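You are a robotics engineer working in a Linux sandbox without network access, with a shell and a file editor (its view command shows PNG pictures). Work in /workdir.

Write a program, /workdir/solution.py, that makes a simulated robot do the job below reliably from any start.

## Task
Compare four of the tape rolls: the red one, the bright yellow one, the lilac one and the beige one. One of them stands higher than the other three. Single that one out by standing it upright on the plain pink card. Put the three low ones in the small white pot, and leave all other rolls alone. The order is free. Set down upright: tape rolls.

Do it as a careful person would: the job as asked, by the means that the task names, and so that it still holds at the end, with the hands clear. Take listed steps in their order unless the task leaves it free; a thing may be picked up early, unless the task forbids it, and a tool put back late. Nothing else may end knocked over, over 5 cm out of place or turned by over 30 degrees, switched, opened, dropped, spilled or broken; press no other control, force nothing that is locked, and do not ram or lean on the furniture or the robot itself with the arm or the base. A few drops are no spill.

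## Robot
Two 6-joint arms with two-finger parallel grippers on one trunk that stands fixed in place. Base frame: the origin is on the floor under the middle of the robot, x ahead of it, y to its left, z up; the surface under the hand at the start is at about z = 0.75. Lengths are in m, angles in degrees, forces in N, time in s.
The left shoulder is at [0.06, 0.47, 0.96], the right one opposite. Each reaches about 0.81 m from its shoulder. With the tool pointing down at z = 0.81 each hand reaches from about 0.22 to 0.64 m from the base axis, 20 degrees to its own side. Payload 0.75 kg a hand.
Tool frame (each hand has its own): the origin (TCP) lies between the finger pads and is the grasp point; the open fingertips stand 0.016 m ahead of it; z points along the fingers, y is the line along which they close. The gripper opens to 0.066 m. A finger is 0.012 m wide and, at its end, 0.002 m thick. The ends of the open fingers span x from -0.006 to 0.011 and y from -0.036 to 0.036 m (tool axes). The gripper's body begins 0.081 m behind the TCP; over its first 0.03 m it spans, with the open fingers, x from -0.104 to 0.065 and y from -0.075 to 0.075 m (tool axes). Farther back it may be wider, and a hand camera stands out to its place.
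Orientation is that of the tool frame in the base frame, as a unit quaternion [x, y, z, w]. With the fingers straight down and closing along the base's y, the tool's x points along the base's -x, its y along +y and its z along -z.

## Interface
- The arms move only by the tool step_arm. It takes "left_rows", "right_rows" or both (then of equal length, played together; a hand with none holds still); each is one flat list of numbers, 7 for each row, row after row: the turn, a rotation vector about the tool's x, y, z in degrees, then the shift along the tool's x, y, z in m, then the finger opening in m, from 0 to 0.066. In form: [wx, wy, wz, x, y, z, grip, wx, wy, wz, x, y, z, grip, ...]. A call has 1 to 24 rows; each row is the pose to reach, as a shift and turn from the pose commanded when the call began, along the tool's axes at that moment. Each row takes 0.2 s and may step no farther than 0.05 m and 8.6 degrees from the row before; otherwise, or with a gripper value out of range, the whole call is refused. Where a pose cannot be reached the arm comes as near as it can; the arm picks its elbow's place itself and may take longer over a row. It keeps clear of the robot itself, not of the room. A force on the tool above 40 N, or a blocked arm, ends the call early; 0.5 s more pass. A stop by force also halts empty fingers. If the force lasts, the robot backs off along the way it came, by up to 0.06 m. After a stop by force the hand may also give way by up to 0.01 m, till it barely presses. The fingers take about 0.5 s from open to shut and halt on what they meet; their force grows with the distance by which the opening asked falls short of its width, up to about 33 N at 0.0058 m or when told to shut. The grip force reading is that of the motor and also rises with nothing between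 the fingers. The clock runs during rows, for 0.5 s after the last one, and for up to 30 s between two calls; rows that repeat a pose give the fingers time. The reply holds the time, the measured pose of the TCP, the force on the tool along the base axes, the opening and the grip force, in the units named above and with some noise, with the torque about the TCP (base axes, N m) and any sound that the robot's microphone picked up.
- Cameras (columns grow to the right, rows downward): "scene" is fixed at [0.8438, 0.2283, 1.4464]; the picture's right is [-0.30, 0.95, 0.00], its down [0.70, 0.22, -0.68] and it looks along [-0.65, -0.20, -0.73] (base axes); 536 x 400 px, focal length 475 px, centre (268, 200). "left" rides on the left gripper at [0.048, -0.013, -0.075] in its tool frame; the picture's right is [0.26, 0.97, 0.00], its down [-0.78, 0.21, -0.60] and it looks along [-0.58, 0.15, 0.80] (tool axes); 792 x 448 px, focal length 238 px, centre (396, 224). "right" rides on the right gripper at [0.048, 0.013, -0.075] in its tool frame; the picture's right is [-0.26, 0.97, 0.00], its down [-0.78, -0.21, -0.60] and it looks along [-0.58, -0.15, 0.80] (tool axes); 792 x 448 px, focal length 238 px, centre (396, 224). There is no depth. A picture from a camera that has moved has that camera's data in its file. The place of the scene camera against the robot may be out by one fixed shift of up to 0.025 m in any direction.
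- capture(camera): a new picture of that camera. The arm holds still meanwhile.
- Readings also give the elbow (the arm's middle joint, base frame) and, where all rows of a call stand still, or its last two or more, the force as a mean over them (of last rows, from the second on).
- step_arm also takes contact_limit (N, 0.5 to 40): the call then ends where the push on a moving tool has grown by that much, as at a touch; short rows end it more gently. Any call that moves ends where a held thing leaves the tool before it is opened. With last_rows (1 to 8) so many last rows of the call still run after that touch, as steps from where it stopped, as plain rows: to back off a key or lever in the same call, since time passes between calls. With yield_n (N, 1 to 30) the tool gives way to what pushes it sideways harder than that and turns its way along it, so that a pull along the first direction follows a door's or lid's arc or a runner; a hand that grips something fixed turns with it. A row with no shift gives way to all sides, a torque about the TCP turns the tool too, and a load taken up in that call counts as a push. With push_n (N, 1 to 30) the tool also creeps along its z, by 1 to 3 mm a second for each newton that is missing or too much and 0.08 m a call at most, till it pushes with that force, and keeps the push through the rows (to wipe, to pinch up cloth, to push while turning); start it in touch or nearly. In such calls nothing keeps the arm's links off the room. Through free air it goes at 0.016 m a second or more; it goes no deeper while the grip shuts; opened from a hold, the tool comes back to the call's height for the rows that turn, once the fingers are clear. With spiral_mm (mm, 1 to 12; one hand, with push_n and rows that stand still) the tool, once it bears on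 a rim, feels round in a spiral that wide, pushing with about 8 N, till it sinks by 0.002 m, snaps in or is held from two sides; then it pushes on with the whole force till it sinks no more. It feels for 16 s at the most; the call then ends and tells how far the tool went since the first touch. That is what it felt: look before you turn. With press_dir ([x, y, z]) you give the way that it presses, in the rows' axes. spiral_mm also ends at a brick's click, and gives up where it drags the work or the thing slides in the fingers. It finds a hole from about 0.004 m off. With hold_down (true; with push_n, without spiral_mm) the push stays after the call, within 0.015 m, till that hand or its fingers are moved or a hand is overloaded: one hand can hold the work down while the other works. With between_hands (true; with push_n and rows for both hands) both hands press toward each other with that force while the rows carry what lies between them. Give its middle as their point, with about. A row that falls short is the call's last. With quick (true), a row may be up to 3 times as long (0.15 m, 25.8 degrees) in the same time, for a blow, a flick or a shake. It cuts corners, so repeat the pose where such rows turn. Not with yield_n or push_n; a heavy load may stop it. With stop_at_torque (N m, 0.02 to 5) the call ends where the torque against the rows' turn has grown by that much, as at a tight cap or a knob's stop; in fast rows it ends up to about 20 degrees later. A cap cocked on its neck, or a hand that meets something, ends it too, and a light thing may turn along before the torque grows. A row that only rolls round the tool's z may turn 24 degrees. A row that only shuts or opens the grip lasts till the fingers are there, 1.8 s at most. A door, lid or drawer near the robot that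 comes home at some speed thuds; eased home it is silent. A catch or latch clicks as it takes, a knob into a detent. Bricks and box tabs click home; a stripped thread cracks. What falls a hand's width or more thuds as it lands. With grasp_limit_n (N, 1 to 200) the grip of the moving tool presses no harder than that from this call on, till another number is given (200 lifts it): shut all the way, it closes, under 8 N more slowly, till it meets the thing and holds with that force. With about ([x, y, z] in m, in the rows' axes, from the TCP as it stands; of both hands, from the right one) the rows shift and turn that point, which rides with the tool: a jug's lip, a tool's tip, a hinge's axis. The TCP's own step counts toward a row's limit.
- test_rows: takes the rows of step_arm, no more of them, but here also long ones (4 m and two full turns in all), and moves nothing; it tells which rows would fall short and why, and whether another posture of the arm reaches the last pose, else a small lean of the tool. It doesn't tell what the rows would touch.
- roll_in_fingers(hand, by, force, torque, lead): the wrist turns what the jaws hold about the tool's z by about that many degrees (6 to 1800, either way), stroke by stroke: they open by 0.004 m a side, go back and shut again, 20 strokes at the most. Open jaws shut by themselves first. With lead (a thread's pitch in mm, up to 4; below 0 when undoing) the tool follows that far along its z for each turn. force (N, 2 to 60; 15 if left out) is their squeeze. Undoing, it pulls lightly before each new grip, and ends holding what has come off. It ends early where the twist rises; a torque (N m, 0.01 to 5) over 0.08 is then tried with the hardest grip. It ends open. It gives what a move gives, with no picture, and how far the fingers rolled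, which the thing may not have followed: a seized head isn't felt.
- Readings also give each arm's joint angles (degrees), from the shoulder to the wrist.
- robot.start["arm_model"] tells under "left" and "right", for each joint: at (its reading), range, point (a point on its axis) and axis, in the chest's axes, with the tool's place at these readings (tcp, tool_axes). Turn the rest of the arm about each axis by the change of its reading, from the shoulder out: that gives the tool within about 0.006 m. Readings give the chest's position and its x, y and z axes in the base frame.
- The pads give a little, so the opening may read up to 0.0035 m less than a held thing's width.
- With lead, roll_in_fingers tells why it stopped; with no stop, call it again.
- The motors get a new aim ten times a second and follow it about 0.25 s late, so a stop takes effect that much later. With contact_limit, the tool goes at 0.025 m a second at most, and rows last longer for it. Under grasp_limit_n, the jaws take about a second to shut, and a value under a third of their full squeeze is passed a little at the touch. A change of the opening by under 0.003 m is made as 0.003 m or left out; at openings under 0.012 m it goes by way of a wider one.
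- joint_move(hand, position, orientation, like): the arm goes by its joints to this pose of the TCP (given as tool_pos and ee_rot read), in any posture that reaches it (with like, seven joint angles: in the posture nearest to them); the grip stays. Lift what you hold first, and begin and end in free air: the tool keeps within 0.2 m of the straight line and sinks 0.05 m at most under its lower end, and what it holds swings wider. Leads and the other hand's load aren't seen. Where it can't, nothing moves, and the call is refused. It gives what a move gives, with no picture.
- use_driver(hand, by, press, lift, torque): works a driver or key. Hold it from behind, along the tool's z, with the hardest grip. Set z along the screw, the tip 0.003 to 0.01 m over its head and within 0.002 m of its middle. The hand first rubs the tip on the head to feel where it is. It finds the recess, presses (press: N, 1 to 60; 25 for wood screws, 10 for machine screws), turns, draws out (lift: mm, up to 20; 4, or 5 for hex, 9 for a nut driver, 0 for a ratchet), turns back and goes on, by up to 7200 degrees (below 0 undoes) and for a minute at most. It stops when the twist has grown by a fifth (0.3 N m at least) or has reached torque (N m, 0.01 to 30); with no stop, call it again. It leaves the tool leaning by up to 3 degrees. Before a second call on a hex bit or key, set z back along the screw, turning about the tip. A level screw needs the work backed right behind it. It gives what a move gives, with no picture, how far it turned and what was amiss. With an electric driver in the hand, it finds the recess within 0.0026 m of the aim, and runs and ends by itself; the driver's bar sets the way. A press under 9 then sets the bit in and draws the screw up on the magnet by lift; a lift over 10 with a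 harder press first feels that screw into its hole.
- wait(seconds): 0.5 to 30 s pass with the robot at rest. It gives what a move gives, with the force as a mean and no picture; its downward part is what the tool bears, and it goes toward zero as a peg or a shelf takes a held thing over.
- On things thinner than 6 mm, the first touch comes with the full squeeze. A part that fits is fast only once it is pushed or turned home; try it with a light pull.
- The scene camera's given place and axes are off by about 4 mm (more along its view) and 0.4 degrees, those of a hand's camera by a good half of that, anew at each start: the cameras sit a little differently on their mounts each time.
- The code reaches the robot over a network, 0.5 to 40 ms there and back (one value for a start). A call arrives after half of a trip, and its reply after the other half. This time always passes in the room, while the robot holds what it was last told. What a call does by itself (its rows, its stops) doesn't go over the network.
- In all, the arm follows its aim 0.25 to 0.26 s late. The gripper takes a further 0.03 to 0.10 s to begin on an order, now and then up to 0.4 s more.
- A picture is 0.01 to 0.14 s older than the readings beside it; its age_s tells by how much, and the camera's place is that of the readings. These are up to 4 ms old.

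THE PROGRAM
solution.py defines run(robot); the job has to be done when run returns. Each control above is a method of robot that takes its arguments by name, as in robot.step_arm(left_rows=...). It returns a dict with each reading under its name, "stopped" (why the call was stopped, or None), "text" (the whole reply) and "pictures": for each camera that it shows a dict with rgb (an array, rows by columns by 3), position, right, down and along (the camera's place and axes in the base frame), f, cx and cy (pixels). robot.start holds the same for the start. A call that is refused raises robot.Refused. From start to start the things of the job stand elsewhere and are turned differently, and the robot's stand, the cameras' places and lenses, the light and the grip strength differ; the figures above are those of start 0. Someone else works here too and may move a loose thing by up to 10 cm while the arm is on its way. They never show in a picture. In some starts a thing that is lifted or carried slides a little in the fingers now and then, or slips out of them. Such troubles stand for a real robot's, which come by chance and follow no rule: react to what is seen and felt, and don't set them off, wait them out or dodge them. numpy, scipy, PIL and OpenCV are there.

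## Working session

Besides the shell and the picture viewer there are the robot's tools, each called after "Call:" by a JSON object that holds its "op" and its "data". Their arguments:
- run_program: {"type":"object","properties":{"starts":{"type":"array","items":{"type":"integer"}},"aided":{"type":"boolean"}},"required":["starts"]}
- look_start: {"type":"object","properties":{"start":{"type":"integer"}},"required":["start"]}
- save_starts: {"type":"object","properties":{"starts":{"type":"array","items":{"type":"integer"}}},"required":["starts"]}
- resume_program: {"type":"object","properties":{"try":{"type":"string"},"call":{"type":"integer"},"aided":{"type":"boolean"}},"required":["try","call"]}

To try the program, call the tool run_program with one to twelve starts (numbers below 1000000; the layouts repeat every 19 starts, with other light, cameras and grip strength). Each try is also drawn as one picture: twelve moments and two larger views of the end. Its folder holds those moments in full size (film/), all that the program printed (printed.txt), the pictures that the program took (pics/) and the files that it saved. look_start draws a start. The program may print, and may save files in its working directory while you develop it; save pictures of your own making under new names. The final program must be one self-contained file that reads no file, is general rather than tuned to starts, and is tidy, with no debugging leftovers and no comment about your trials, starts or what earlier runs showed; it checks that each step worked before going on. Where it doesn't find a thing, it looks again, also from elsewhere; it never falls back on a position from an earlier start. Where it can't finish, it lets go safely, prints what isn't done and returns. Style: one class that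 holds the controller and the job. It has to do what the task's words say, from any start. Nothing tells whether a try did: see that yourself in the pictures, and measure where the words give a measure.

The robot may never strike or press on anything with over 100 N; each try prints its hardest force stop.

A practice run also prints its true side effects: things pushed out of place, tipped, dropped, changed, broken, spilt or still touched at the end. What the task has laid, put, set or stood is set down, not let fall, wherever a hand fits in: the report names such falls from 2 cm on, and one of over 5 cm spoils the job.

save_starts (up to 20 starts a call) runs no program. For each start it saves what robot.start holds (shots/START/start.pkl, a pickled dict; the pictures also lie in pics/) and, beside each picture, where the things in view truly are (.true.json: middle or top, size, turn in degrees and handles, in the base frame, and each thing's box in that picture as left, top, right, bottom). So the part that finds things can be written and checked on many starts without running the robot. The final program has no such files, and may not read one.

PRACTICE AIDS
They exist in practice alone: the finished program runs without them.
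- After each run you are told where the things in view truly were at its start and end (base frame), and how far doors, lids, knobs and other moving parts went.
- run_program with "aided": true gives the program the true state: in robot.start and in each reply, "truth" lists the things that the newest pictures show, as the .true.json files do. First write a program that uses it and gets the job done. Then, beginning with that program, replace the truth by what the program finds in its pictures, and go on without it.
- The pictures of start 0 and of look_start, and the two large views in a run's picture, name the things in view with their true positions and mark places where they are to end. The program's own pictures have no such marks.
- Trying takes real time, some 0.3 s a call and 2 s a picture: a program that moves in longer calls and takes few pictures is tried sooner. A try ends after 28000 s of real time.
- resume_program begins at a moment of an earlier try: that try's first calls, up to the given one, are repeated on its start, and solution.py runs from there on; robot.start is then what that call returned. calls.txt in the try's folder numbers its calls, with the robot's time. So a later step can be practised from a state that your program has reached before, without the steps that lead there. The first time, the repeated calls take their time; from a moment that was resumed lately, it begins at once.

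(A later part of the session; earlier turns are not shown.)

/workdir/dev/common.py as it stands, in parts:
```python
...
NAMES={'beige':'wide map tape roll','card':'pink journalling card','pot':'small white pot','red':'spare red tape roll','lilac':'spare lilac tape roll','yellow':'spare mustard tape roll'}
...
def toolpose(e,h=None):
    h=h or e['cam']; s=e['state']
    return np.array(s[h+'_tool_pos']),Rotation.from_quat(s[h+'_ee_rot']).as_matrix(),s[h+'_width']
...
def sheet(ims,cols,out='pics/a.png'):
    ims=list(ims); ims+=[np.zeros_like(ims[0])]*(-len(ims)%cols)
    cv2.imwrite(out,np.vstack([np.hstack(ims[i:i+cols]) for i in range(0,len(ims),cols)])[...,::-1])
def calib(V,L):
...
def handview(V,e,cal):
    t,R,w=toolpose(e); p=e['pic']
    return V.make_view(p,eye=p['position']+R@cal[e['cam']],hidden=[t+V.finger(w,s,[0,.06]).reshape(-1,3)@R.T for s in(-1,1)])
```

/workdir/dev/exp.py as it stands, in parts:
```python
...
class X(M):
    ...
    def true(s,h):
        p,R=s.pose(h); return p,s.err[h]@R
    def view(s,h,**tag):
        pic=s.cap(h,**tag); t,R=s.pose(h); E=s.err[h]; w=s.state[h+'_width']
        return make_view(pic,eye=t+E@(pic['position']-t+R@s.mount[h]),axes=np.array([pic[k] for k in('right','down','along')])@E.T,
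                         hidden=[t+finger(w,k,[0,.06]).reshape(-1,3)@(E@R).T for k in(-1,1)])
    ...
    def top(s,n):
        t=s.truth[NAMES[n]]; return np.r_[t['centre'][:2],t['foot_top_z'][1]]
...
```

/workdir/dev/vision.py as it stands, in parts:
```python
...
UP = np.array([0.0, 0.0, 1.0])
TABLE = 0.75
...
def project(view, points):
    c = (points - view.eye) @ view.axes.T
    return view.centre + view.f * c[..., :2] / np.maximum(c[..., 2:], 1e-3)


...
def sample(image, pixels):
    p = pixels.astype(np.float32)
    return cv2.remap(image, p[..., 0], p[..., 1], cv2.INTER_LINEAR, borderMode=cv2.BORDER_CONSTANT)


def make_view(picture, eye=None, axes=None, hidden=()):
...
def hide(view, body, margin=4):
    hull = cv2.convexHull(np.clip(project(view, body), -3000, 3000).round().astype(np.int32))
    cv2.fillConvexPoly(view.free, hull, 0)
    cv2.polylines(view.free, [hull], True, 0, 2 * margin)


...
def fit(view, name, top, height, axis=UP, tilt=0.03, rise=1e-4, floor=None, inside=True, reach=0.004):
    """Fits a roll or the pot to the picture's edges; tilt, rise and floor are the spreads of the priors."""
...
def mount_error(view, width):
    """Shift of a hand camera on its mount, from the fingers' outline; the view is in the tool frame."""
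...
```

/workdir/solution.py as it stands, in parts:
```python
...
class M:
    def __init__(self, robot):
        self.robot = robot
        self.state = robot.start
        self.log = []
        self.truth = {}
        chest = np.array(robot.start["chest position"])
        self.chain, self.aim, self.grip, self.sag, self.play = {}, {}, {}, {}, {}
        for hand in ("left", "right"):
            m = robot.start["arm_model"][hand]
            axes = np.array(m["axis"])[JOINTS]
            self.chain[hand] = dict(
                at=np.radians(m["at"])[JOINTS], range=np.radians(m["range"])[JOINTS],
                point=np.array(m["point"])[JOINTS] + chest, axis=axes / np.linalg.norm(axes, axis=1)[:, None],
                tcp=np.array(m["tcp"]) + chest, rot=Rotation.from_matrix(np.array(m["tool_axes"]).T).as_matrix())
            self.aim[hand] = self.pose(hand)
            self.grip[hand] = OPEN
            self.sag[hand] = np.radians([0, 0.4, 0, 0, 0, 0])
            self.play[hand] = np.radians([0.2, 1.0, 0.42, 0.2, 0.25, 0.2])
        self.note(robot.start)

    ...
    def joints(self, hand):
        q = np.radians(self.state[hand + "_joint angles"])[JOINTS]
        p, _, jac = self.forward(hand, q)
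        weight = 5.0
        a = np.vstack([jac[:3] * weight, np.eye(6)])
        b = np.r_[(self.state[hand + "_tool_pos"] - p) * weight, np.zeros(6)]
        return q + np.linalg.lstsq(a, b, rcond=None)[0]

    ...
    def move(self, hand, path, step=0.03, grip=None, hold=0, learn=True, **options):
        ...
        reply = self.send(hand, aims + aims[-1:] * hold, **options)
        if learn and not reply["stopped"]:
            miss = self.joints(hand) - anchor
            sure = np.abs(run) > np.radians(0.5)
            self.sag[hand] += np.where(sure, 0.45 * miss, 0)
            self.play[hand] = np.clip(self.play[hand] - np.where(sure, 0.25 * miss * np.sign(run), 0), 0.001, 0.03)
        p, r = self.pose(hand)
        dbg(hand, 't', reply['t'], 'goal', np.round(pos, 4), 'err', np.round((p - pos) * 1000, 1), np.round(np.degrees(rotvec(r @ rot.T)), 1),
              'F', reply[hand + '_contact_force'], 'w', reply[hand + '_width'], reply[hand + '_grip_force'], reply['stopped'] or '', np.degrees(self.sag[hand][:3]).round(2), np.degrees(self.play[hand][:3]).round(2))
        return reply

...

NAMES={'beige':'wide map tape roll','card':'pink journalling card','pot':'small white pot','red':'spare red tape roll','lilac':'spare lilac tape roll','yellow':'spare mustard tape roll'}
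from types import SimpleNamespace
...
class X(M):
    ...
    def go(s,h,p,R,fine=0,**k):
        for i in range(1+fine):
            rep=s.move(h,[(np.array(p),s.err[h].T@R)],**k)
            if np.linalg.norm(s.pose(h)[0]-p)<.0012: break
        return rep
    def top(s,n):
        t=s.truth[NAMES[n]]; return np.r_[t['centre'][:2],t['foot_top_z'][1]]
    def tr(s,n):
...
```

View /workdir/pics/a.png

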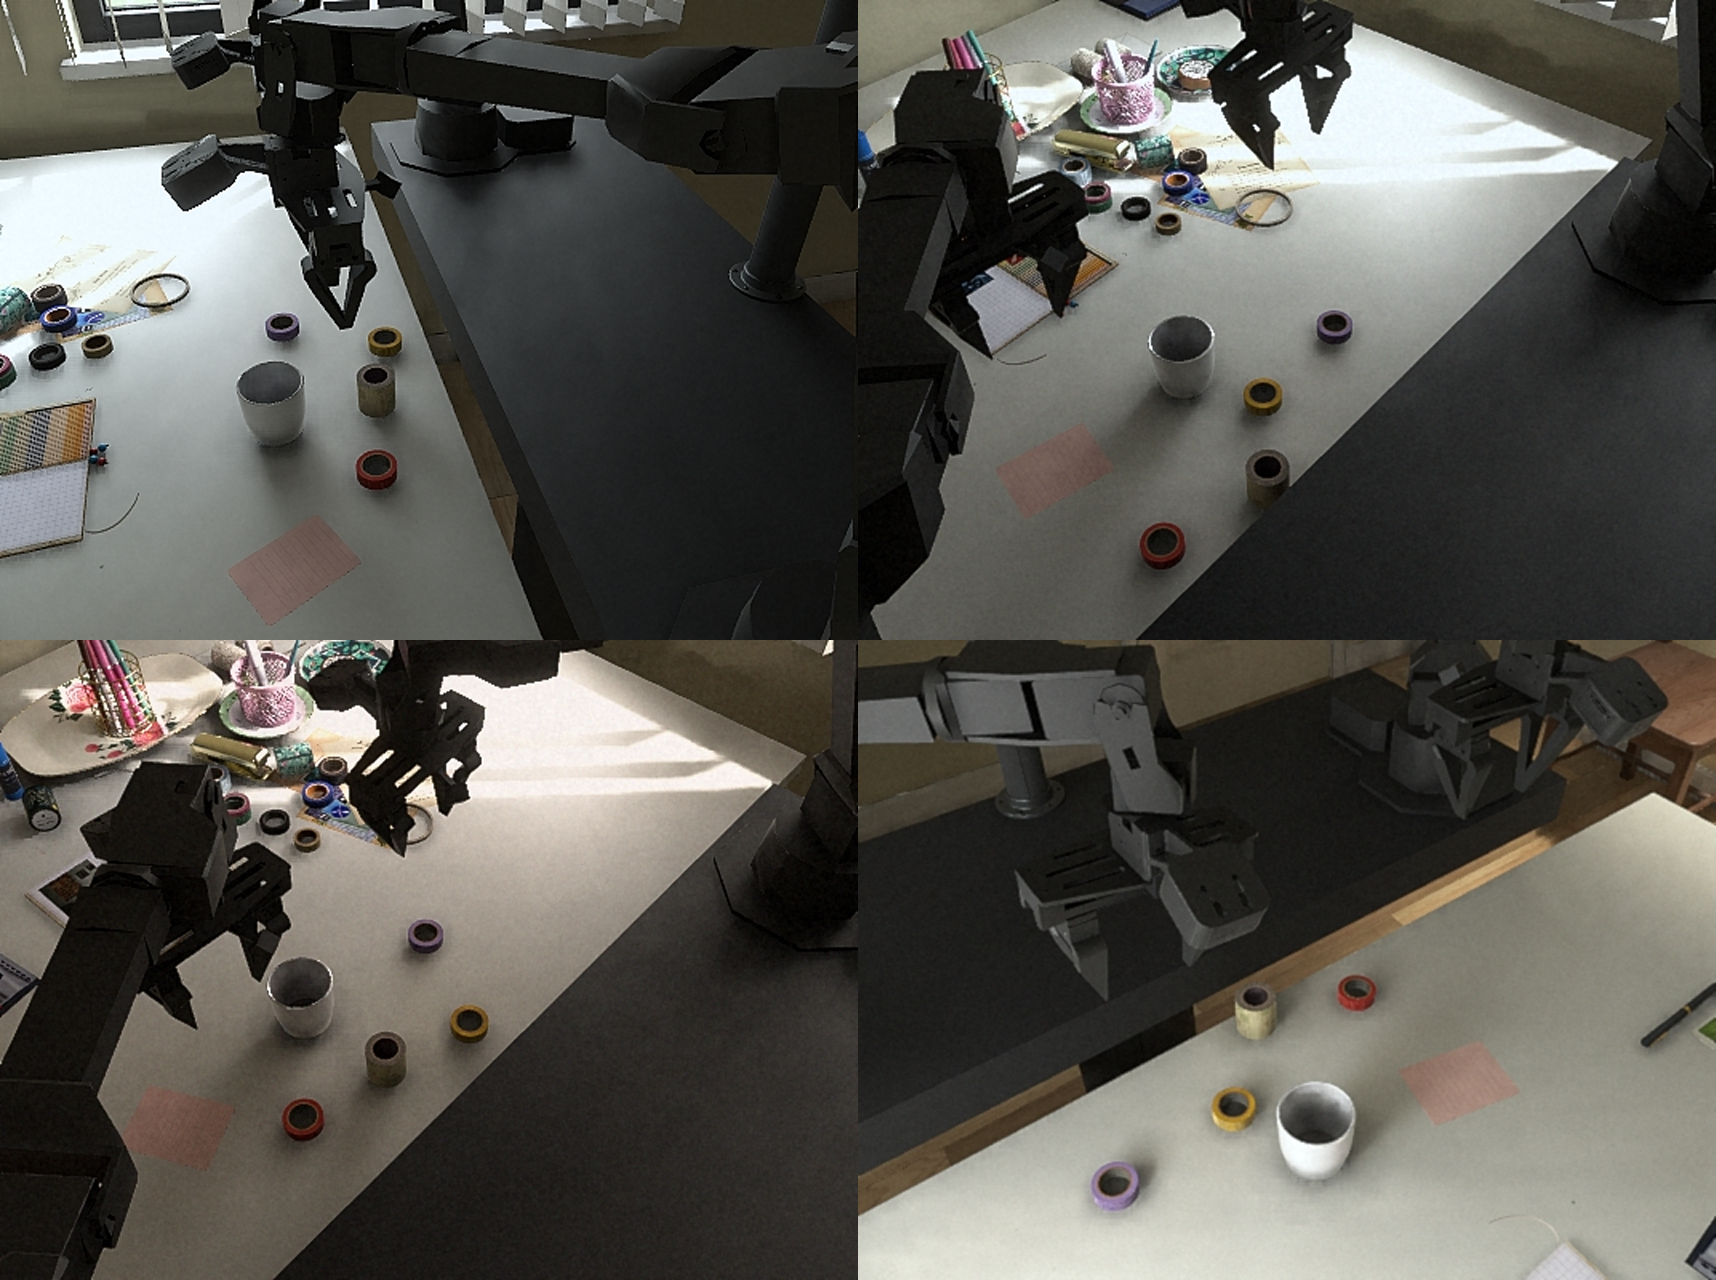

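```bash
cd /workdir; cat > dev/detect.py <<'EOF'


COLOURS = {"red": (-12, 25, 0.35, 9), "yellow": (-76, 16, 0.3, 9), "lilac": (62, 28, 0.1, 0.7),
           "beige": (-48, 38, 0.04, 0.5), "card": (-8, 27, 0.1, 0.36), "pot": (0, 400, -1, 0.16)}
CARD = (0.076, 0.102)
CELL = 0.002


def likeness(view, rgb, name):
    """How well colours agree with a thing's hue and saturation, from 0 to 1."""
    hue, spread, pale, vivid = COLOURS[name]
    log = np.log(rgb / view.level + 0.03)
    chroma = log[..., 0] - log[..., 1] + 1j * (log[..., 2] - log[..., 1])
    off = np.abs(np.angle(chroma * np.exp(-1j * np.radians(hue)), deg=True))
    margins = [4 * (1 - off / spread), (np.abs(chroma) - pale) / 0.04, (vivid - np.abs(chroma)) / 0.06]
    return np.clip(np.min(margins, 0) + 0.5, 0, 1).astype(np.float32)


def overhead(view, middle, half, z):
    """The picture as seen from above on the plane at height z: points, colours and what is in sight."""
    x, y = (np.arange(m - h, m + h, CELL) for m, h in zip(middle, np.broadcast_to(half, 2)))
    points = np.stack(np.broadcast_arrays(x[:, None], y[None], z), -1)
    pixels = project(view, points)
    return points, sample(view.rgb, pixels), (sample(view.free, pixels) > 0.99).astype(np.float32)


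def circle(n):
    angles = np.linspace(0, 2 * np.pi, n, endpoint=False)
    return np.c_[np.cos(angles), np.sin(angles), np.zeros(n)]


def ring_candidates(view, name, middle, half, z, count=3):
    """Places at height z where a ring of the thing's colour surrounds a darker hole."""
    points, rgb, free = overhead(view, middle, np.add(half, 0.04), z)
    like, value = likeness(view, rgb, name) * free, rgb.max(2) + 1
    rings, holes = ((0.0325, 0.0345, 0.0365), (0.029, 0.012)) if name == "pot" else ((0.0185,), (0.010,))

    def at(image, offset):
        return np.roll(image, -np.round(offset[:2] / CELL).astype(int), (0, 1))

    score, seen = 0, 0
    for way in circle(16):
        bright = np.max([at(value, r * way) for r in rings], 0)
        contrast = np.mean([np.clip((1 - at(value, r * way) / bright) / 0.25, 0, 1) for r in holes], 0)
        score = score + contrast * at(like, np.mean(rings) * way)
        seen = seen + at(free, np.mean(rings) * way)
    score = cv2.GaussianBlur(score / np.maximum(seen, 9), (0, 0), 0.8)[20:-20, 20:-20]
    peaks = np.argwhere((score == cv2.dilate(score, np.ones((9, 9)))) & (score > 0.35))
    peaks = sorted(peaks, key=lambda p: -score[tuple(p)])[:count]
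    return [(points[i + 20, j + 20], score[i, j]) for i, j in peaks]


def face_colour(view, thing):
    pixels = project(view, thing.top + (0.0344 if thing.name == "pot" else 0.019) * circle(32))[None]
    seen = sample(view.free, pixels)[0] > 0.99
    return float(likeness(view, sample(view.rgb, pixels)[0], thing.name)[seen].mean()) if seen.any() else 0.0


def find_card(view, middle, half):
    """Lays the card's outline over the pink part of the table."""
    points, rgb, free = overhead(view, middle, np.add(half, 0.07), TABLE)
    pink = likeness(view, rgb, "card") * np.clip((rgb.max(2) / view.level - 0.35) / 0.15, 0, 1) * free
    vote = (pink - 0.5 * free).astype(np.float32)
    x, y = np.mgrid[-35:36, -35:36] * CELL
    best = None
    for yaw in np.radians(np.arange(0, 180, 6)):
        inset = np.minimum(CARD[0] / 2 - np.abs(x * np.cos(yaw) + y * np.sin(yaw)), CARD[1] / 2 - np.abs(y * np.cos(yaw) - x * np.sin(yaw)))
        shape = np.clip(inset / CELL + 0.5, 0, 1).astype(np.float32)
        score = cv2.matchTemplate(vote, shape, cv2.TM_CCORR)
        i, j = np.unravel_index(score.argmax(), score.shape)
        if best is None or score[i, j] > best[0]:
            best = score[i, j], i, j, yaw, shape
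    score, i, j, yaw, shape = best
    covered, seen = ((image[i:i + 71, j:j + 71] * shape).sum() / shape.sum() for image in (pink, free))
    return SimpleNamespace(name="card", top=points[i + 35, j + 35], yaw=yaw, height=0.0, axis=UP, seen=seen, match=covered / max(seen, 0.01))
EOF
cat dev/vision.py dev/detect.py > dev/vis2.py
cat > dev/t15.py <<'EOF'
from common import *
import vis2 as V, time
R={n:[] for n in NAMES}
for i in range(39):
    s=pickle.load(open(f'shots/{i}/start.pkl','rb')); v=V.make_view(s['pictures']['scene'])
    T={t['name']:t for t in json.load(open(glob.glob(f'shots/{i}/pics/*scene*.true.json')[0]))['things']}
    out=[]
    for n in NAMES:
        c=np.array(T[NAMES[n]]['centre'][:2])
        if n=='card':
            q=V.find_card(v,(.42,0),(.24,.42)); out.append('card %.2f %.2f %2.0f'%(q.match,q.seen,np.linalg.norm(q.top[:2]-c)*1e3)); continue
        good=[];bad=[]
        for H in ((.07,) if n=='pot' else (.015,.044)):
            for p,sc in V.ring_candidates(v,n,(.42,0),(.24,.42),.75+H):
                q=V.fit(v,n,p,H,tilt=.003,floor=.0002); ok=np.linalg.norm(q.top[:2]-c)<.035 and abs(H-T[NAMES[n]]['size'][2])<.01
                (good if ok else bad).append((q.match,sc,V.face_colour(v,q),H,np.linalg.norm(q.top[:2]-c)*1e3))
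        R[n].append((i,max(good,default=(0,0,0,0,0)),max(bad,default=(0,0,0,0,0))))
    print(i,*out,end=' | ')
print()
for n,r in R.items():
    if not r: continue
    g=np.array([x[1] for x in r]); b=np.array([x[2] for x in r])
    print(n,'good match',np.sort(g[:,0])[:6],'score',np.sort(g[:,1])[:6],'col',np.sort(g[:,2])[:6])
    for k in np.argsort(-(b[:,0]-g[:,0]))[:5]: print('    ',r[k][0],g[k],b[k])
EOF
time python3 dev/t15.py
```

```text
0 card 0.98 1.00 17 | 1 card 0.97 1.00  9 | 2 card 0.95 1.00 21 | 3 card 0.97 1.00  5 | 4 card 0.97 1.00 25 | 5 card 0.96 1.00 24 | 6 card 0.95 1.00 10 | 7 card 0.95 1.00 20 | 8 card 0.97 1.00 16 | 9 card 0.95 1.00 14 | 10 card 0.97 1.00  7 | 11 card 0.96 1.00 18 | 12 card 0.99 1.00 18 | 13 card 0.99 1.00  4 | 14 card 0.98 1.00 13 | 15 card 0.98 1.00 17 | 16 card 0.95 1.00 21 | 17 card 0.97 1.00 13 | 18 card 0.97 1.00 10 | 19 card 0.98 1.00 17 | 20 card 0.96 1.00 17 | 21 card 0.96 1.00 22 | 22 card 0.95 1.00 24 | 23 card 0.96 1.00 21 | 24 card 0.96 1.00 10 | 25 card 0.94 1.00 34 | 26 card 0.94 1.00  5 | 27 card 0.97 1.00 17 | 28 card 0.96 1.00  3 | 29 card 0.96 1.00  9 | 30 card 0.97 1.00  8 | 31 card 0.98 0.93 16 | 32 card 0.99 1.00 11 | 33 card 0.97 1.00 11 | 34 card 0.97 1.00  6 | 35 card 0.96 1.00 14 | 36 card 0.95 1.00 18 | 37 card 0.95 1.00 10 | 38 card 0.98 1.00 13 | 
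beige good match [0.76 0.77 0.84 0.9  0.91 0.94] score [0.87 0.89 0.89 0.89 0.9  0.9 ] col [1. 1. 1. 1. 1. 1.]
     26 [0.91 0.98 1.   0.04 6.89] [  0.95   0.63   0.33   0.01 149.46]
     15 [ 0.97  0.97  1.    0.04 16.79] [  0.93   0.44   0.     0.01 173.62]
     3 [0.97 0.93 1.   0.04 3.47] [  0.93   0.75   0.64   0.01 243.5 ]
     10 [0.84 0.9  1.   0.04 3.37] [ 0.8   0.96  1.    0.01 20.55]
     11 [ 0.99  1.    1.    0.04 21.29] [0.9  1.   1.   0.01 7.12]
pot good match [0.52 0.54 0.55 0.56 0.58 0.58] score [0.87 0.88 0.9  0.91 0.91 0.92] col [0.93 0.99 1.   1.   1.   1.  ]
     2 [ 0.58  0.99  1.    0.07 26.16] [  0.33   0.78   0.9    0.07 217.99]
     22 [ 0.56  0.91  1.    0.07 21.58] [ 0.29  0.78  1.    0.07 36.13]
     16 [ 0.55  1.    1.    0.07 23.77] [ 0.25  0.83  1.    0.07 90.54]
     35 [ 0.75  1.    1.    0.07 15.77] [ 0.44  0.73  0.91  0.07 96.53]
     23 [ 0.54  0.93  1.    0.07 15.84] [ 0.15  0.7   1.    0.07 69.03]
red good match [0.47 0.53 0.56 0.57 0.57 0.58] score [0.7  0.79 0.81 0.82 0.83 0.84] col [0.66 0.75 0.79 0.8  0.84 0.99]
     2 [ 0.47  0.81  1.    0.01 24.15] [ 0.32  0.63  0.8   0.04 52.16]
     10 [0.56 0.84 1.   0.01 4.89] [ 0.36  0.76  1.    0.04 20.17]
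     24 [0.58 0.89 1.   0.01 8.88] [ 0.37  0.81  1.    0.04 19.03]
     8 [ 0.58  0.82  0.66  0.01 15.09] [ 0.37  0.73  0.6   0.04 30.17]
     4 [ 0.58  0.9   1.    0.01 23.13] [ 0.37  0.81  1.    0.04 31.42]
lilac good match [0.37 0.63 0.63 0.66 0.67 0.67] score [0.44 0.83 0.87 0.87 0.89 0.91] col [0.47 0.86 0.94 1.   1.   1.  ]
     9 [ 0.37  0.44  0.47  0.01 20.79] [ 0.36  0.39  0.41  0.04 57.65]
     35 [ 0.67  0.96  1.    0.01 17.69] [ 0.55  0.92  1.    0.04 36.45]
     2 [ 0.67  0.83  0.86  0.01 32.18] [  0.49   0.36   0.35   0.01 287.41]
     18 [0.68 0.96 1.   0.01 6.4 ] [ 0.48  0.92  1.    0.04 19.95]
     8 [ 0.69  0.96  1.    0.01 19.88] [ 0.49  0.92  1.    0.04 37.36]
yellow good match [0.   0.49 0.51 0.53 0.54 0.55] score [0.   0.63 0.7  0.82 0.83 0.84] col [0.   0.59 0.72 0.96 1.   1.  ]
     25 [0. 0. 0. 0. 0.] [ 0.71  0.91  1.    0.01 35.49]
     35 [ 0.6   0.83  1.    0.01 17.23] [ 0.48  0.74  1.    0.04 33.85]
     18 [0.51 0.86 1.   0.01 7.05] [ 0.39  0.76  1.    0.04 15.53]
     4 [ 0.54  0.91  1.    0.01 23.48] [ 0.39  0.82  1.    0.04 33.63]
     13 [0.66 0.92 1.   0.01 3.83] [ 0.5   0.89  1.    0.04 17.3 ]
real	0m42.500s
user	0m42.369s
sys	0m1.317s
```

```bash
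cd /workdir; python3 - <<'EOF'
import sys; sys.path.insert(0,'dev')
from common import *
import vis2 as V
Q=[]
for i in range(39):
    s=pickle.load(open(f'shots/{i}/start.pkl','rb'))
    for h in('left','right'):
        p=s['pictures'][h]; t=np.array(s[h+'_tool_pos']); R=Rotation.from_quat(s[h+'_ee_rot']).as_matrix()
        v=V.make_view(p); v.eye=R.T@(p['position']-t); v.axes=v.axes@R
        sh,q=V.mount_error(v,s[h+'_width']); Q.append([q,*sh*1e3])
Q=np.array(Q); print(np.sort(Q[:,0])[:15],Q[:,1:].mean(0),Q[:,1:].std(0))
m=s['arm_model']['left']; print(m)
L=pickle.load(open('runs/009_start7/log.pkl','rb'))
sheet([L[i]['pic']['rgb'] for i in (2,6,14,len(L)-2)],2)
EOF
```

```text
[0.75 0.83 0.84 0.87 0.88 0.88 0.89 0.89 0.9  0.9  0.91 0.91 0.91 0.91 0.91] [ 0.11 -0.16 -0.25] [2.19 1.37 2.67]
{'at': [30.55, 7.83, 0.0, 84.69, 0.03, 88.1, 30.49], 'range': [[-175.0, 175.0], [-104.0, 70.0], [0.0, 0.0], [2.0, 178.0], [-175.0, 175.0], [-105.0, 126.0], [-175.0, 175.0]], 'point': [[0.06, 0.47, -0.0481], [0.06, 0.47, 0.0], [0.06, 0.47, 0.0], [0.146, 0.4192, 0.2891], [0.3181, 0.3177, 0.2803], [0.4041, 0.2669, 0.2759], [0.4031, 0.2674, 0.1711]], 'axis': [[0.0, 0.0, -1.0], [0.5083, 0.8612, 0.0], [0.0, 0.0, 0.0], [0.5083, 0.8612, 0.0], [-0.8604, 0.5078, 0.044], [0.5083, 0.8612, -0.0006], [0.0097, -0.005, 0.9999]], 'slides': [False, False, False, False, False, False, False], 'tcp': [0.4023, 0.2679, 0.0761], 'tool_axes': [[-1.0, 0.0001, 0.0089], [0.0002, 1.0, 0.005], [-0.0089, 0.005, -0.9999]]}
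```

View /workdir/pics/a.png

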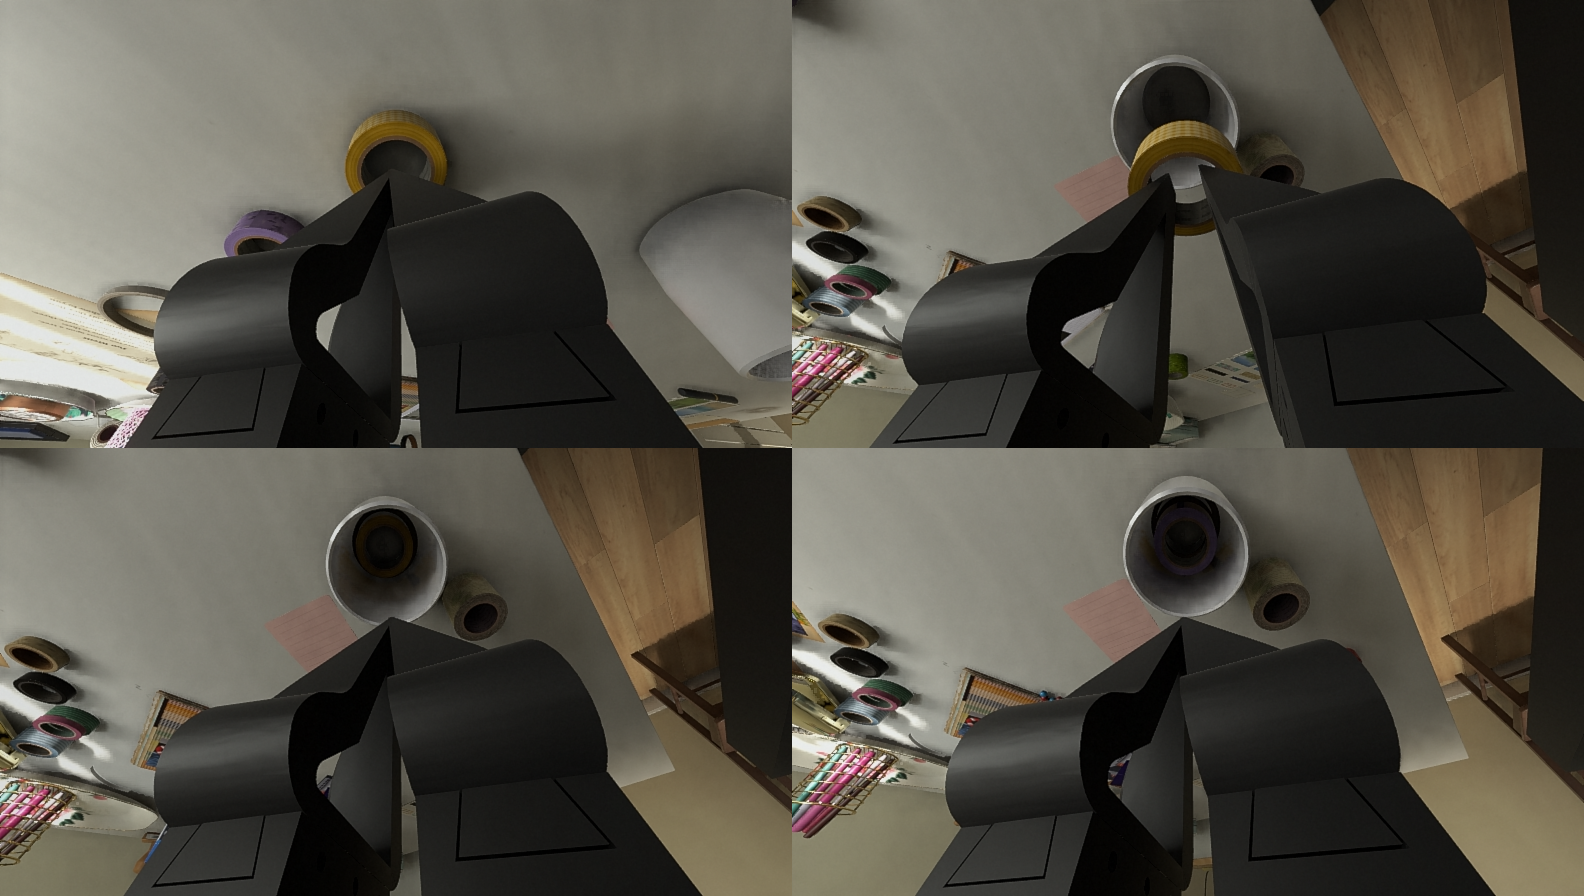

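```bash
cd /workdir; python3 - <<'EOF'
import sys; sys.path.insert(0,'dev')
from common import *
import vis2 as V, itertools
L=pickle.load(open('runs/009_start7/log.pkl','rb')); cal=calib(V,L); ims=[]
L2=pickle.load(open('runs/006_start12/log.pkl','rb')); cal2=calib(V,L2)
for e,c in ((L[0],cal),(L[6],cal),(L[14],cal),(L2[1],cal2)):
    v=handview(V,e,c); t,R,w=toolpose(e)
    for s in(-1,1):
        box=np.array(list(itertools.product((-.024,.026),(s*(w/2+.004),s*(w/2+.029)),(-.05,-.08))))
        V.hide(v,t+box@R.T)
    im=e['pic']['rgb'].copy(); im[v.free==0]=(im[v.free==0]*.9+[50,0,0]).clip(0,255); ims.append(im)
sheet(ims,2)
EOF
```

```text
(no output)
```

View /workdir/pics/a.png

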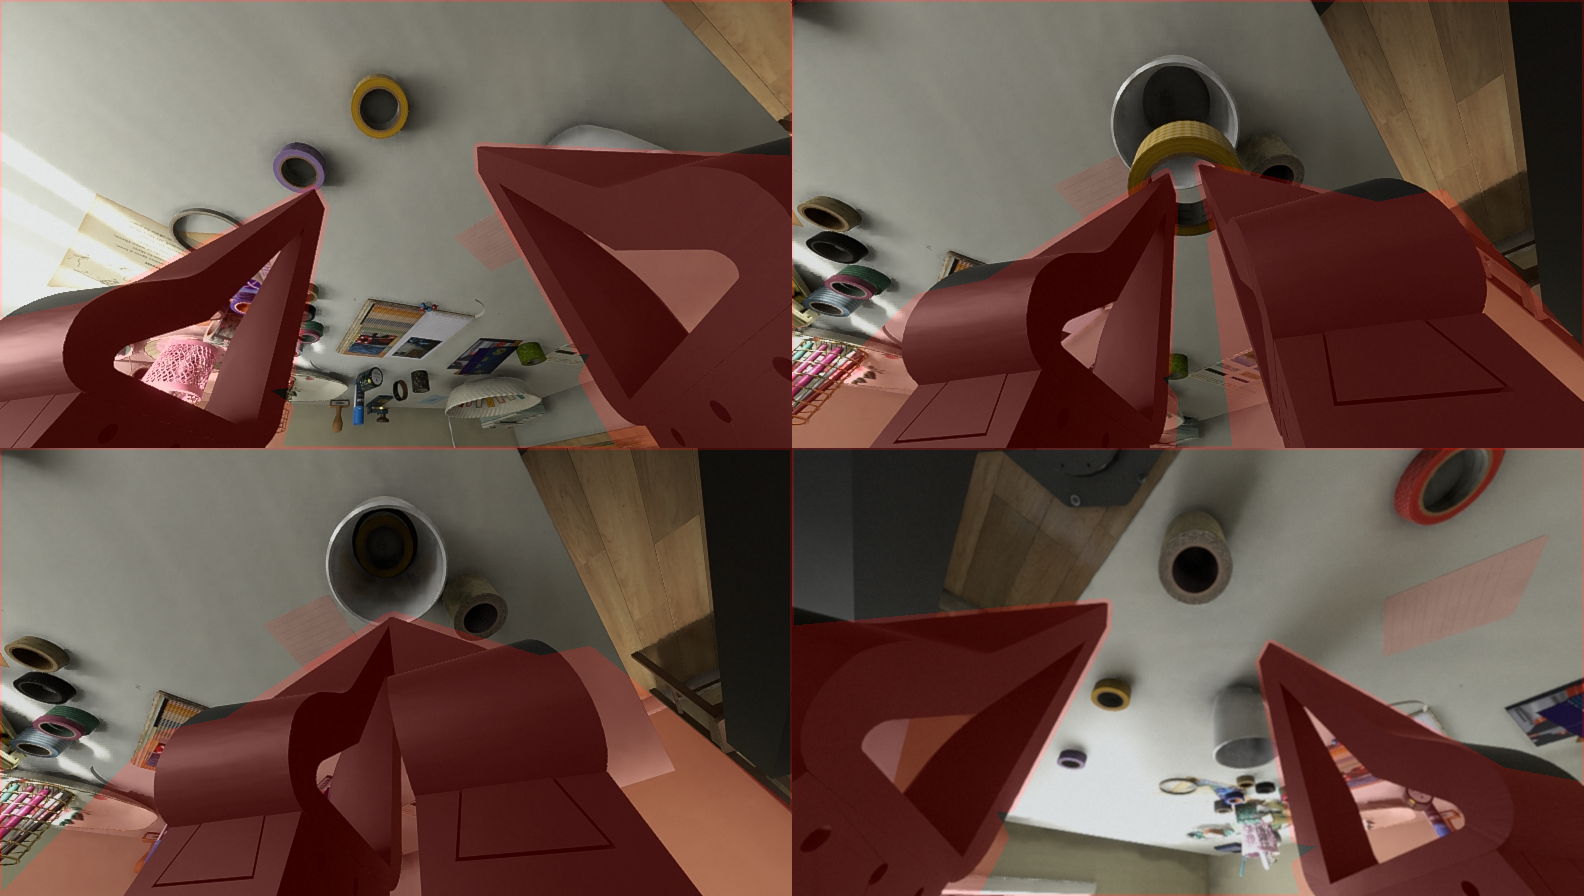

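```bash
mkdir -p /workdir/src; cd /workdir; cat > src/a_vision.py <<'EOF'
"""Stands the tallest of four tape rolls on the pink card and stacks the three low ones in the white pot."""
from itertools import product
from types import SimpleNamespace

import cv2
import numpy as np
from scipy.spatial.transform import Rotation

UP = np.array([0.0, 0.0, 1.0])
TABLE = 0.75
AREA = (0.41, 0.0), (0.25, 0.42)  # middle and half size of the table's part that is searched
CELL = 0.002

# Shapes. Walls are (radius, depth under the top); the tint is the colour direction in which a thing's edges show.
ROLLS = ("red", "yellow", "lilac", "beige")
RADIUS = {"red": 0.0215, "yellow": 0.0215, "lilac": 0.0215, "beige": 0.0215, "pot": 0.0354, "card": 0.06}
HOLE = {"red": 0.0147, "yellow": 0.0147, "lilac": 0.0147, "beige": 0.0135, "pot": 0.0333}
CORE = 0.00175
TRIAL_HEIGHTS = (0.015, 0.044)
POT_HEIGHT, POT_DEPTH, POT_FLOOR = 0.070, 0.066, 0.0262
POT_WALL = [(0.0354, 0.001), (0.0353, 0.012), (0.0351, 0.024), (0.0347, 0.032), (0.0342, 0.040), (0.0331, 0.048),
            (0.0317, 0.056), (0.0300, 0.064)]
CARD = np.array([0.076, 0.102])
TINT = {"red": (1, -1, 0), "yellow": (0.4, 0.4, -0.8), "lilac": (0.3, -1.5, 1.2), "beige": (1.2, 0.3, -1.5), "pot": (0, 0, 0)}
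# Hue, its tolerance, least and greatest saturation, in log ratios of red and of blue to green.
COLOURS = {"red": (-12, 25, 0.35, 9), "yellow": (-76, 16, 0.3, 9), "lilac": (62, 28, 0.1, 0.7), "beige": (-48, 38, 0.04, 0.5),
           "card": (-8, 27, 0.1, 0.36), "pot": (0, 400, -1, 0.16), "table": (0, 400, -1, 0.1)}

# The hand, in its tool frame.
JOINTS = [0, 1, 3, 4, 5, 6]
OPEN, SPREAD, SHUT = 0.066, 0.030, 0.001
TIP = np.array([0.0032, 0.0, 0.0157])
BODY = np.array(list(product(np.linspace(-0.104, 0.065, 9), np.linspace(-0.075, 0.075, 8), [-0.081]))
                + list(product([0.035, 0.05, 0.065], [-0.03, 0.0, 0.03], [-0.068])))


def turn(vector):
    return Rotation.from_rotvec(vector).as_matrix()


def rotvec(matrix):
    return Rotation.from_matrix(matrix).as_rotvec()


def unit(v):
    return v / np.linalg.norm(v, axis=-1, keepdims=True)


def apart(a, b):
    """Distance as seen from above."""
    return np.linalg.norm(np.asarray(a)[..., :2] - np.asarray(b)[..., :2], axis=-1)


def circle(n, axis=UP):
    u = unit(np.cross(axis, np.eye(3)[np.argmin(np.abs(axis))]))
    angles = np.linspace(0, 2 * np.pi, n, endpoint=False)[:, None]
    return np.cos(angles) * u + np.sin(angles) * np.cross(axis, u)


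def attitude(yaw, lean):
    """Fingers down, their tips leaning out toward the yaw, the camera on the other side."""
    return turn([0, 0, yaw]) @ turn([0, -lean, 0]) @ np.diag([-1.0, 1.0, -1.0])


def finger(width, side, depths):
    """Corners of a finger's sections at these distances from its tip: [section, corner, xyz]."""
    d = np.asarray(depths, float)
    inner, outer = width / 2 + 0.098 * d, width / 2 + 0.0017 + 0.454 * np.minimum(d, 0.06)
    back, front = -0.0017 - 0.356 * d, 0.0082 + 0.197 * d
    corners = [(back, inner), (front, inner), (front, outer), (back, outer)]
    return np.stack([np.stack([x, side * y, TIP[2] - d], -1) for x, y in corners], 1)


def fingers(width, depths):
    return np.vstack([finger(width, side, depths).reshape(-1, 3) for side in (-1, 1)])


def outline(thing):
    """Points round the top and the foot of a roll or the pot."""
    ring = thing.top + RADIUS[thing.name] * circle(24, thing.axis)
    return np.vstack([ring, ring - thing.height * thing.axis])


def project(view, points):
    c = (points - view.eye) @ view.axes.T
    return view.centre + view.f * c[..., :2] / np.maximum(c[..., 2:], 1e-3)


def sample(image, pixels):
    p = pixels.astype(np.float32)
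    return cv2.remap(image, p[..., 0], p[..., 1], cv2.INTER_LINEAR, borderMode=cv2.BORDER_CONSTANT)


def hide(view, body):
    hull = cv2.convexHull(np.clip(project(view, body), -3000, 3000).round().astype(np.int32))
    cv2.fillConvexPoly(view.free, hull, 0)
    cv2.polylines(view.free, [hull], True, 0, 8)


def make_view(picture, eye, axes, hidden=()):
    """A picture with its camera, a mask of what is not hidden, and colours balanced on the table's grey."""
    view = SimpleNamespace(eye=eye, axes=axes, f=picture["f"], centre=np.array([picture["cx"], picture["cy"]]) - 0.5)
    rgb = picture["rgb"].astype(np.float32)
    view.free = np.zeros(rgb.shape[:2], np.float32)
    view.free[2:-2, 2:-2] = 1
    for body in hidden:
        hide(view, body)
    view.rgb = rgb
    _, colours, free = overhead(view, (0.43, 0.0), (0.16, 0.32), TABLE)
    colours = colours[free > 0] if free.sum() > 1000 else rgb[view.free > 0]
    plain = colours[(colours.min(1) > 0.7 * colours.max(1)) & (colours.max(1) < 245) & (colours.min(1) > 50)]
    grey = np.median(plain, 0) if len(plain) > 20 else np.full(3, 128.0)
    view.level = float(grey.mean())
    view.rgb = cv2.GaussianBlur(rgb * (view.level / grey).astype(np.float32), (0, 0), 0.6)
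    return view


def overhead(view, middle, half, z):
    """The picture as seen from above on the plane at height z: points, their colours and whether they are in sight."""
    x, y = (m + CELL * np.arange(-round(h / CELL), round(h / CELL) + 1) for m, h in zip(middle, np.broadcast_to(half, 2)))
    points = np.stack(np.broadcast_arrays(x[:, None], y[None], z), -1)
    pixels = project(view, points)
    return points, sample(view.rgb, pixels), (sample(view.free, pixels) > 0.99).astype(np.float32)


def likeness(view, rgb, name):
    """How well colours agree with a thing's hue and saturation, from 0 to 1."""
    hue, tolerance, pale, vivid = COLOURS[name]
    log = np.log(rgb / view.level + 0.03)
    chroma = log[..., 0] - log[..., 1] + 1j * (log[..., 2] - log[..., 1])
    off = np.abs(np.angle(chroma * np.exp(-1j * np.radians(hue)), deg=True))
    margins = [4 * (1 - off / tolerance), (np.abs(chroma) - pale) / 0.04, (vivid - np.abs(chroma)) / 0.06]
    return np.clip(np.min(margins, 0) + 0.5, 0, 1).astype(np.float32)


def share_of_colour(view, points, name):
    pixels = project(view, points)[None]
    seen = sample(view.free, pixels)[0] > 0.99
    return float(likeness(view, sample(view.rgb, pixels)[0], name)[seen].mean()) if seen.any() else 0.0


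def ring_candidates(view, name, middle, half, z):
    """Places at height z where a ring of the thing's colour surrounds a darker hole, with their scores."""
    points, rgb, free = overhead(view, middle, np.add(half, 20 * CELL), z)
    like, value = likeness(view, rgb, name) * free, rgb.max(2) + 1
    rings, holes = ((0.0325, 0.0345, 0.0365), (0.029, 0.012)) if name == "pot" else ((0.0185,), (0.010,))

    def shifted(image, offset):
        return np.roll(image, -np.round(offset[:2] / CELL).astype(int), (0, 1))

    score, seen = 0, 0
    for way in circle(16):
        bright = np.max([shifted(value, r * way) for r in rings], 0)
        contrast = np.mean([np.clip((1 - shifted(value, r * way) / bright) / 0.25, 0, 1) for r in holes], 0)
        score = score + contrast * shifted(like, np.mean(rings) * way)
        seen = seen + shifted(free, np.mean(rings) * way)
    score = cv2.GaussianBlur(score / np.maximum(seen, 9), (0, 0), 0.8)[20:-20, 20:-20]
    peaks = np.argwhere((score == cv2.dilate(score, np.ones((9, 9)))) & (score > 0.4))
    return [(points[i + 20, j + 20], score[i, j]) for i, j in sorted(peaks, key=lambda p: -score[tuple(p)])[:3]]


def find_edges(view, points, tangents, outward, kinds, tint, reach):
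    """Searches across a projected contour; gives the edge pixels, the normals, the strengths and what is in sight."""
    pixels = project(view, points)
    along = unit(project(view, points + 1e-4 * tangents) - pixels)
    normal = along[:, ::-1] * [1, -1]
    normal *= np.where(((project(view, points + 1e-4 * outward) - pixels) * normal).sum(1) < 0, -1, 1)[:, None]
    steps = np.arange(-reach - 1, reach + 1.01, 0.5)
    line = pixels[:, None] + steps[None, :, None] * normal[:, None]
    colour = sum(sample(view.rgb, line + k * along[:, None]) for k in (-1, 0, 1)) / 3
    slope = (colour[:, 2:] - colour[:, :-2]) * (128 / view.level)
    light, hue = slope.mean(2), slope @ np.array(tint, np.float32)
    kinds = np.asarray(kinds)[:, None]
    strength = np.select([kinds == "brighter", kinds == "tinted", kinds == "untinted", kinds == "dull"],
                         [light, hue, -hue, np.hypot(np.maximum(-hue, 0), 0.6 * light)], np.abs(light))
    steps = steps[1:-1]
    peak = (strength[:, 1:-1] >= strength[:, :-2]) & (strength[:, 1:-1] > strength[:, 2:]) & (strength[:, 1:-1] > 0)
    rank = peak * np.sqrt(np.abs(strength[:, 1:-1])) * np.exp(-0.5 * (steps[1:-1] / reach) ** 2)
    i, k = np.arange(len(points)), rank.argmax(1) + 1
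    a, b, c = strength[i, k - 1], strength[i, k], strength[i, k + 1]
    found = pixels + (steps[k] + 0.25 * np.clip((a - c) / np.minimum(a - 2 * b + c, -1e-6), -1, 1))[:, None] * normal
    seen = (sample(view.free, pixels[None])[0] > 0.99) & (sample(view.free, found[None])[0] > 0.99)
    return found, normal, np.where(peak[i, k - 1] & seen, b, 0), seen


def pixel_slopes(view, points, normal):
    """How far contour points move along their normals in the picture for a shift in space."""
    c = (points - view.eye) @ view.axes.T
    return view.f / c[:, 2:] * np.c_[normal, -(normal * c[:, :2]).sum(1) / c[:, 2]] @ view.axes


def robust_step(jac, miss, trust, window, prior, aim):
    """One least-squares step that discounts stray edges; gives the step and its covariance."""
    step = np.zeros(jac.shape[1])
    for _ in range(4):
        weight = np.sqrt(np.clip(trust, 0, 1) / (1 + ((miss - jac @ step) / (0.3 * window)) ** 2))
        a = np.vstack([jac * weight[:, None], prior])
        covariance = np.linalg.inv(a.T @ a)
        step = covariance @ a.T @ np.r_[miss * weight, aim]
    return step, covariance


def contour(view, name, top, axis, height):
    """The visible edges of a roll or the pot: points, tangents, outward directions, kinds and depths."""
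    radial = circle(72, axis)
    rings = [(HOLE[name], "brighter")]
    if name == "pot":
        wall, kind = POT_WALL, "any"
    else:
        wall, kind = [(RADIUS[name], 0.0), (RADIUS[name], height)], "dull" if name == "beige" else "untinted"
        rings += [] if name == "beige" else [(HOLE[name] + CORE, "tinted")]
    parts = []
    if (view.eye - top) @ axis > 0:
        tangents = np.cross(axis, radial)
        parts = [(top + radius * r, t, r, ring_kind, 0.0) for radius, ring_kind in rings for r, t in zip(radial, tangents)]
    skin = np.array([top + r * radial - d * axis for r, d in wall])
    hull = cv2.convexHull(project(view, skin).reshape(-1, 2).astype(np.float32), returnPoints=False)[:, 0]
    for a, b in zip(hull, np.roll(hull, -1)):
        (ia, ka), (ib, kb) = divmod(a, 72), divmod(b, 72)
        n = max(1, int(abs(wall[ia][1] - wall[ib][1]) / 0.003))
        for s in (np.arange(n) + 0.5) / n:
            parts.append((skin[ia, ka] * (1 - s) + skin[ib, kb] * s, skin[ib, kb] - skin[ia, ka], radial[ka], kind,
                          wall[ia][1] * (1 - s) + wall[ib][1] * s))
    points, tangents, outward, kinds, depths = (np.array(column) for column in zip(*parts))
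    return points, unit(tangents), outward, kinds, depths


def fit(view, name, top, height, axis=UP, tilt=0.01, floor=0.02, rise=1e-4, reach=0.004):
    """Fits a roll or the pot to the picture's edges; tilt, floor and rise say how far axis, foot and height may differ."""
    axis0, height0, foot0 = axis, height, top[2] - height
    basis = np.linalg.svd(axis0[None])[2][1:]
    scale = view.f / max((top - view.eye) @ view.axes[2], 0.02)
    prior = np.vstack([np.diag(1 / np.array([0.05, 0.05, 0.05, tilt, tilt, rise])), np.array([0, 0, 1, 0, 0, -1]) / floor])
    for span in (1, 1, 0.6, 0.6, 0.35, 0.25, 0.25):
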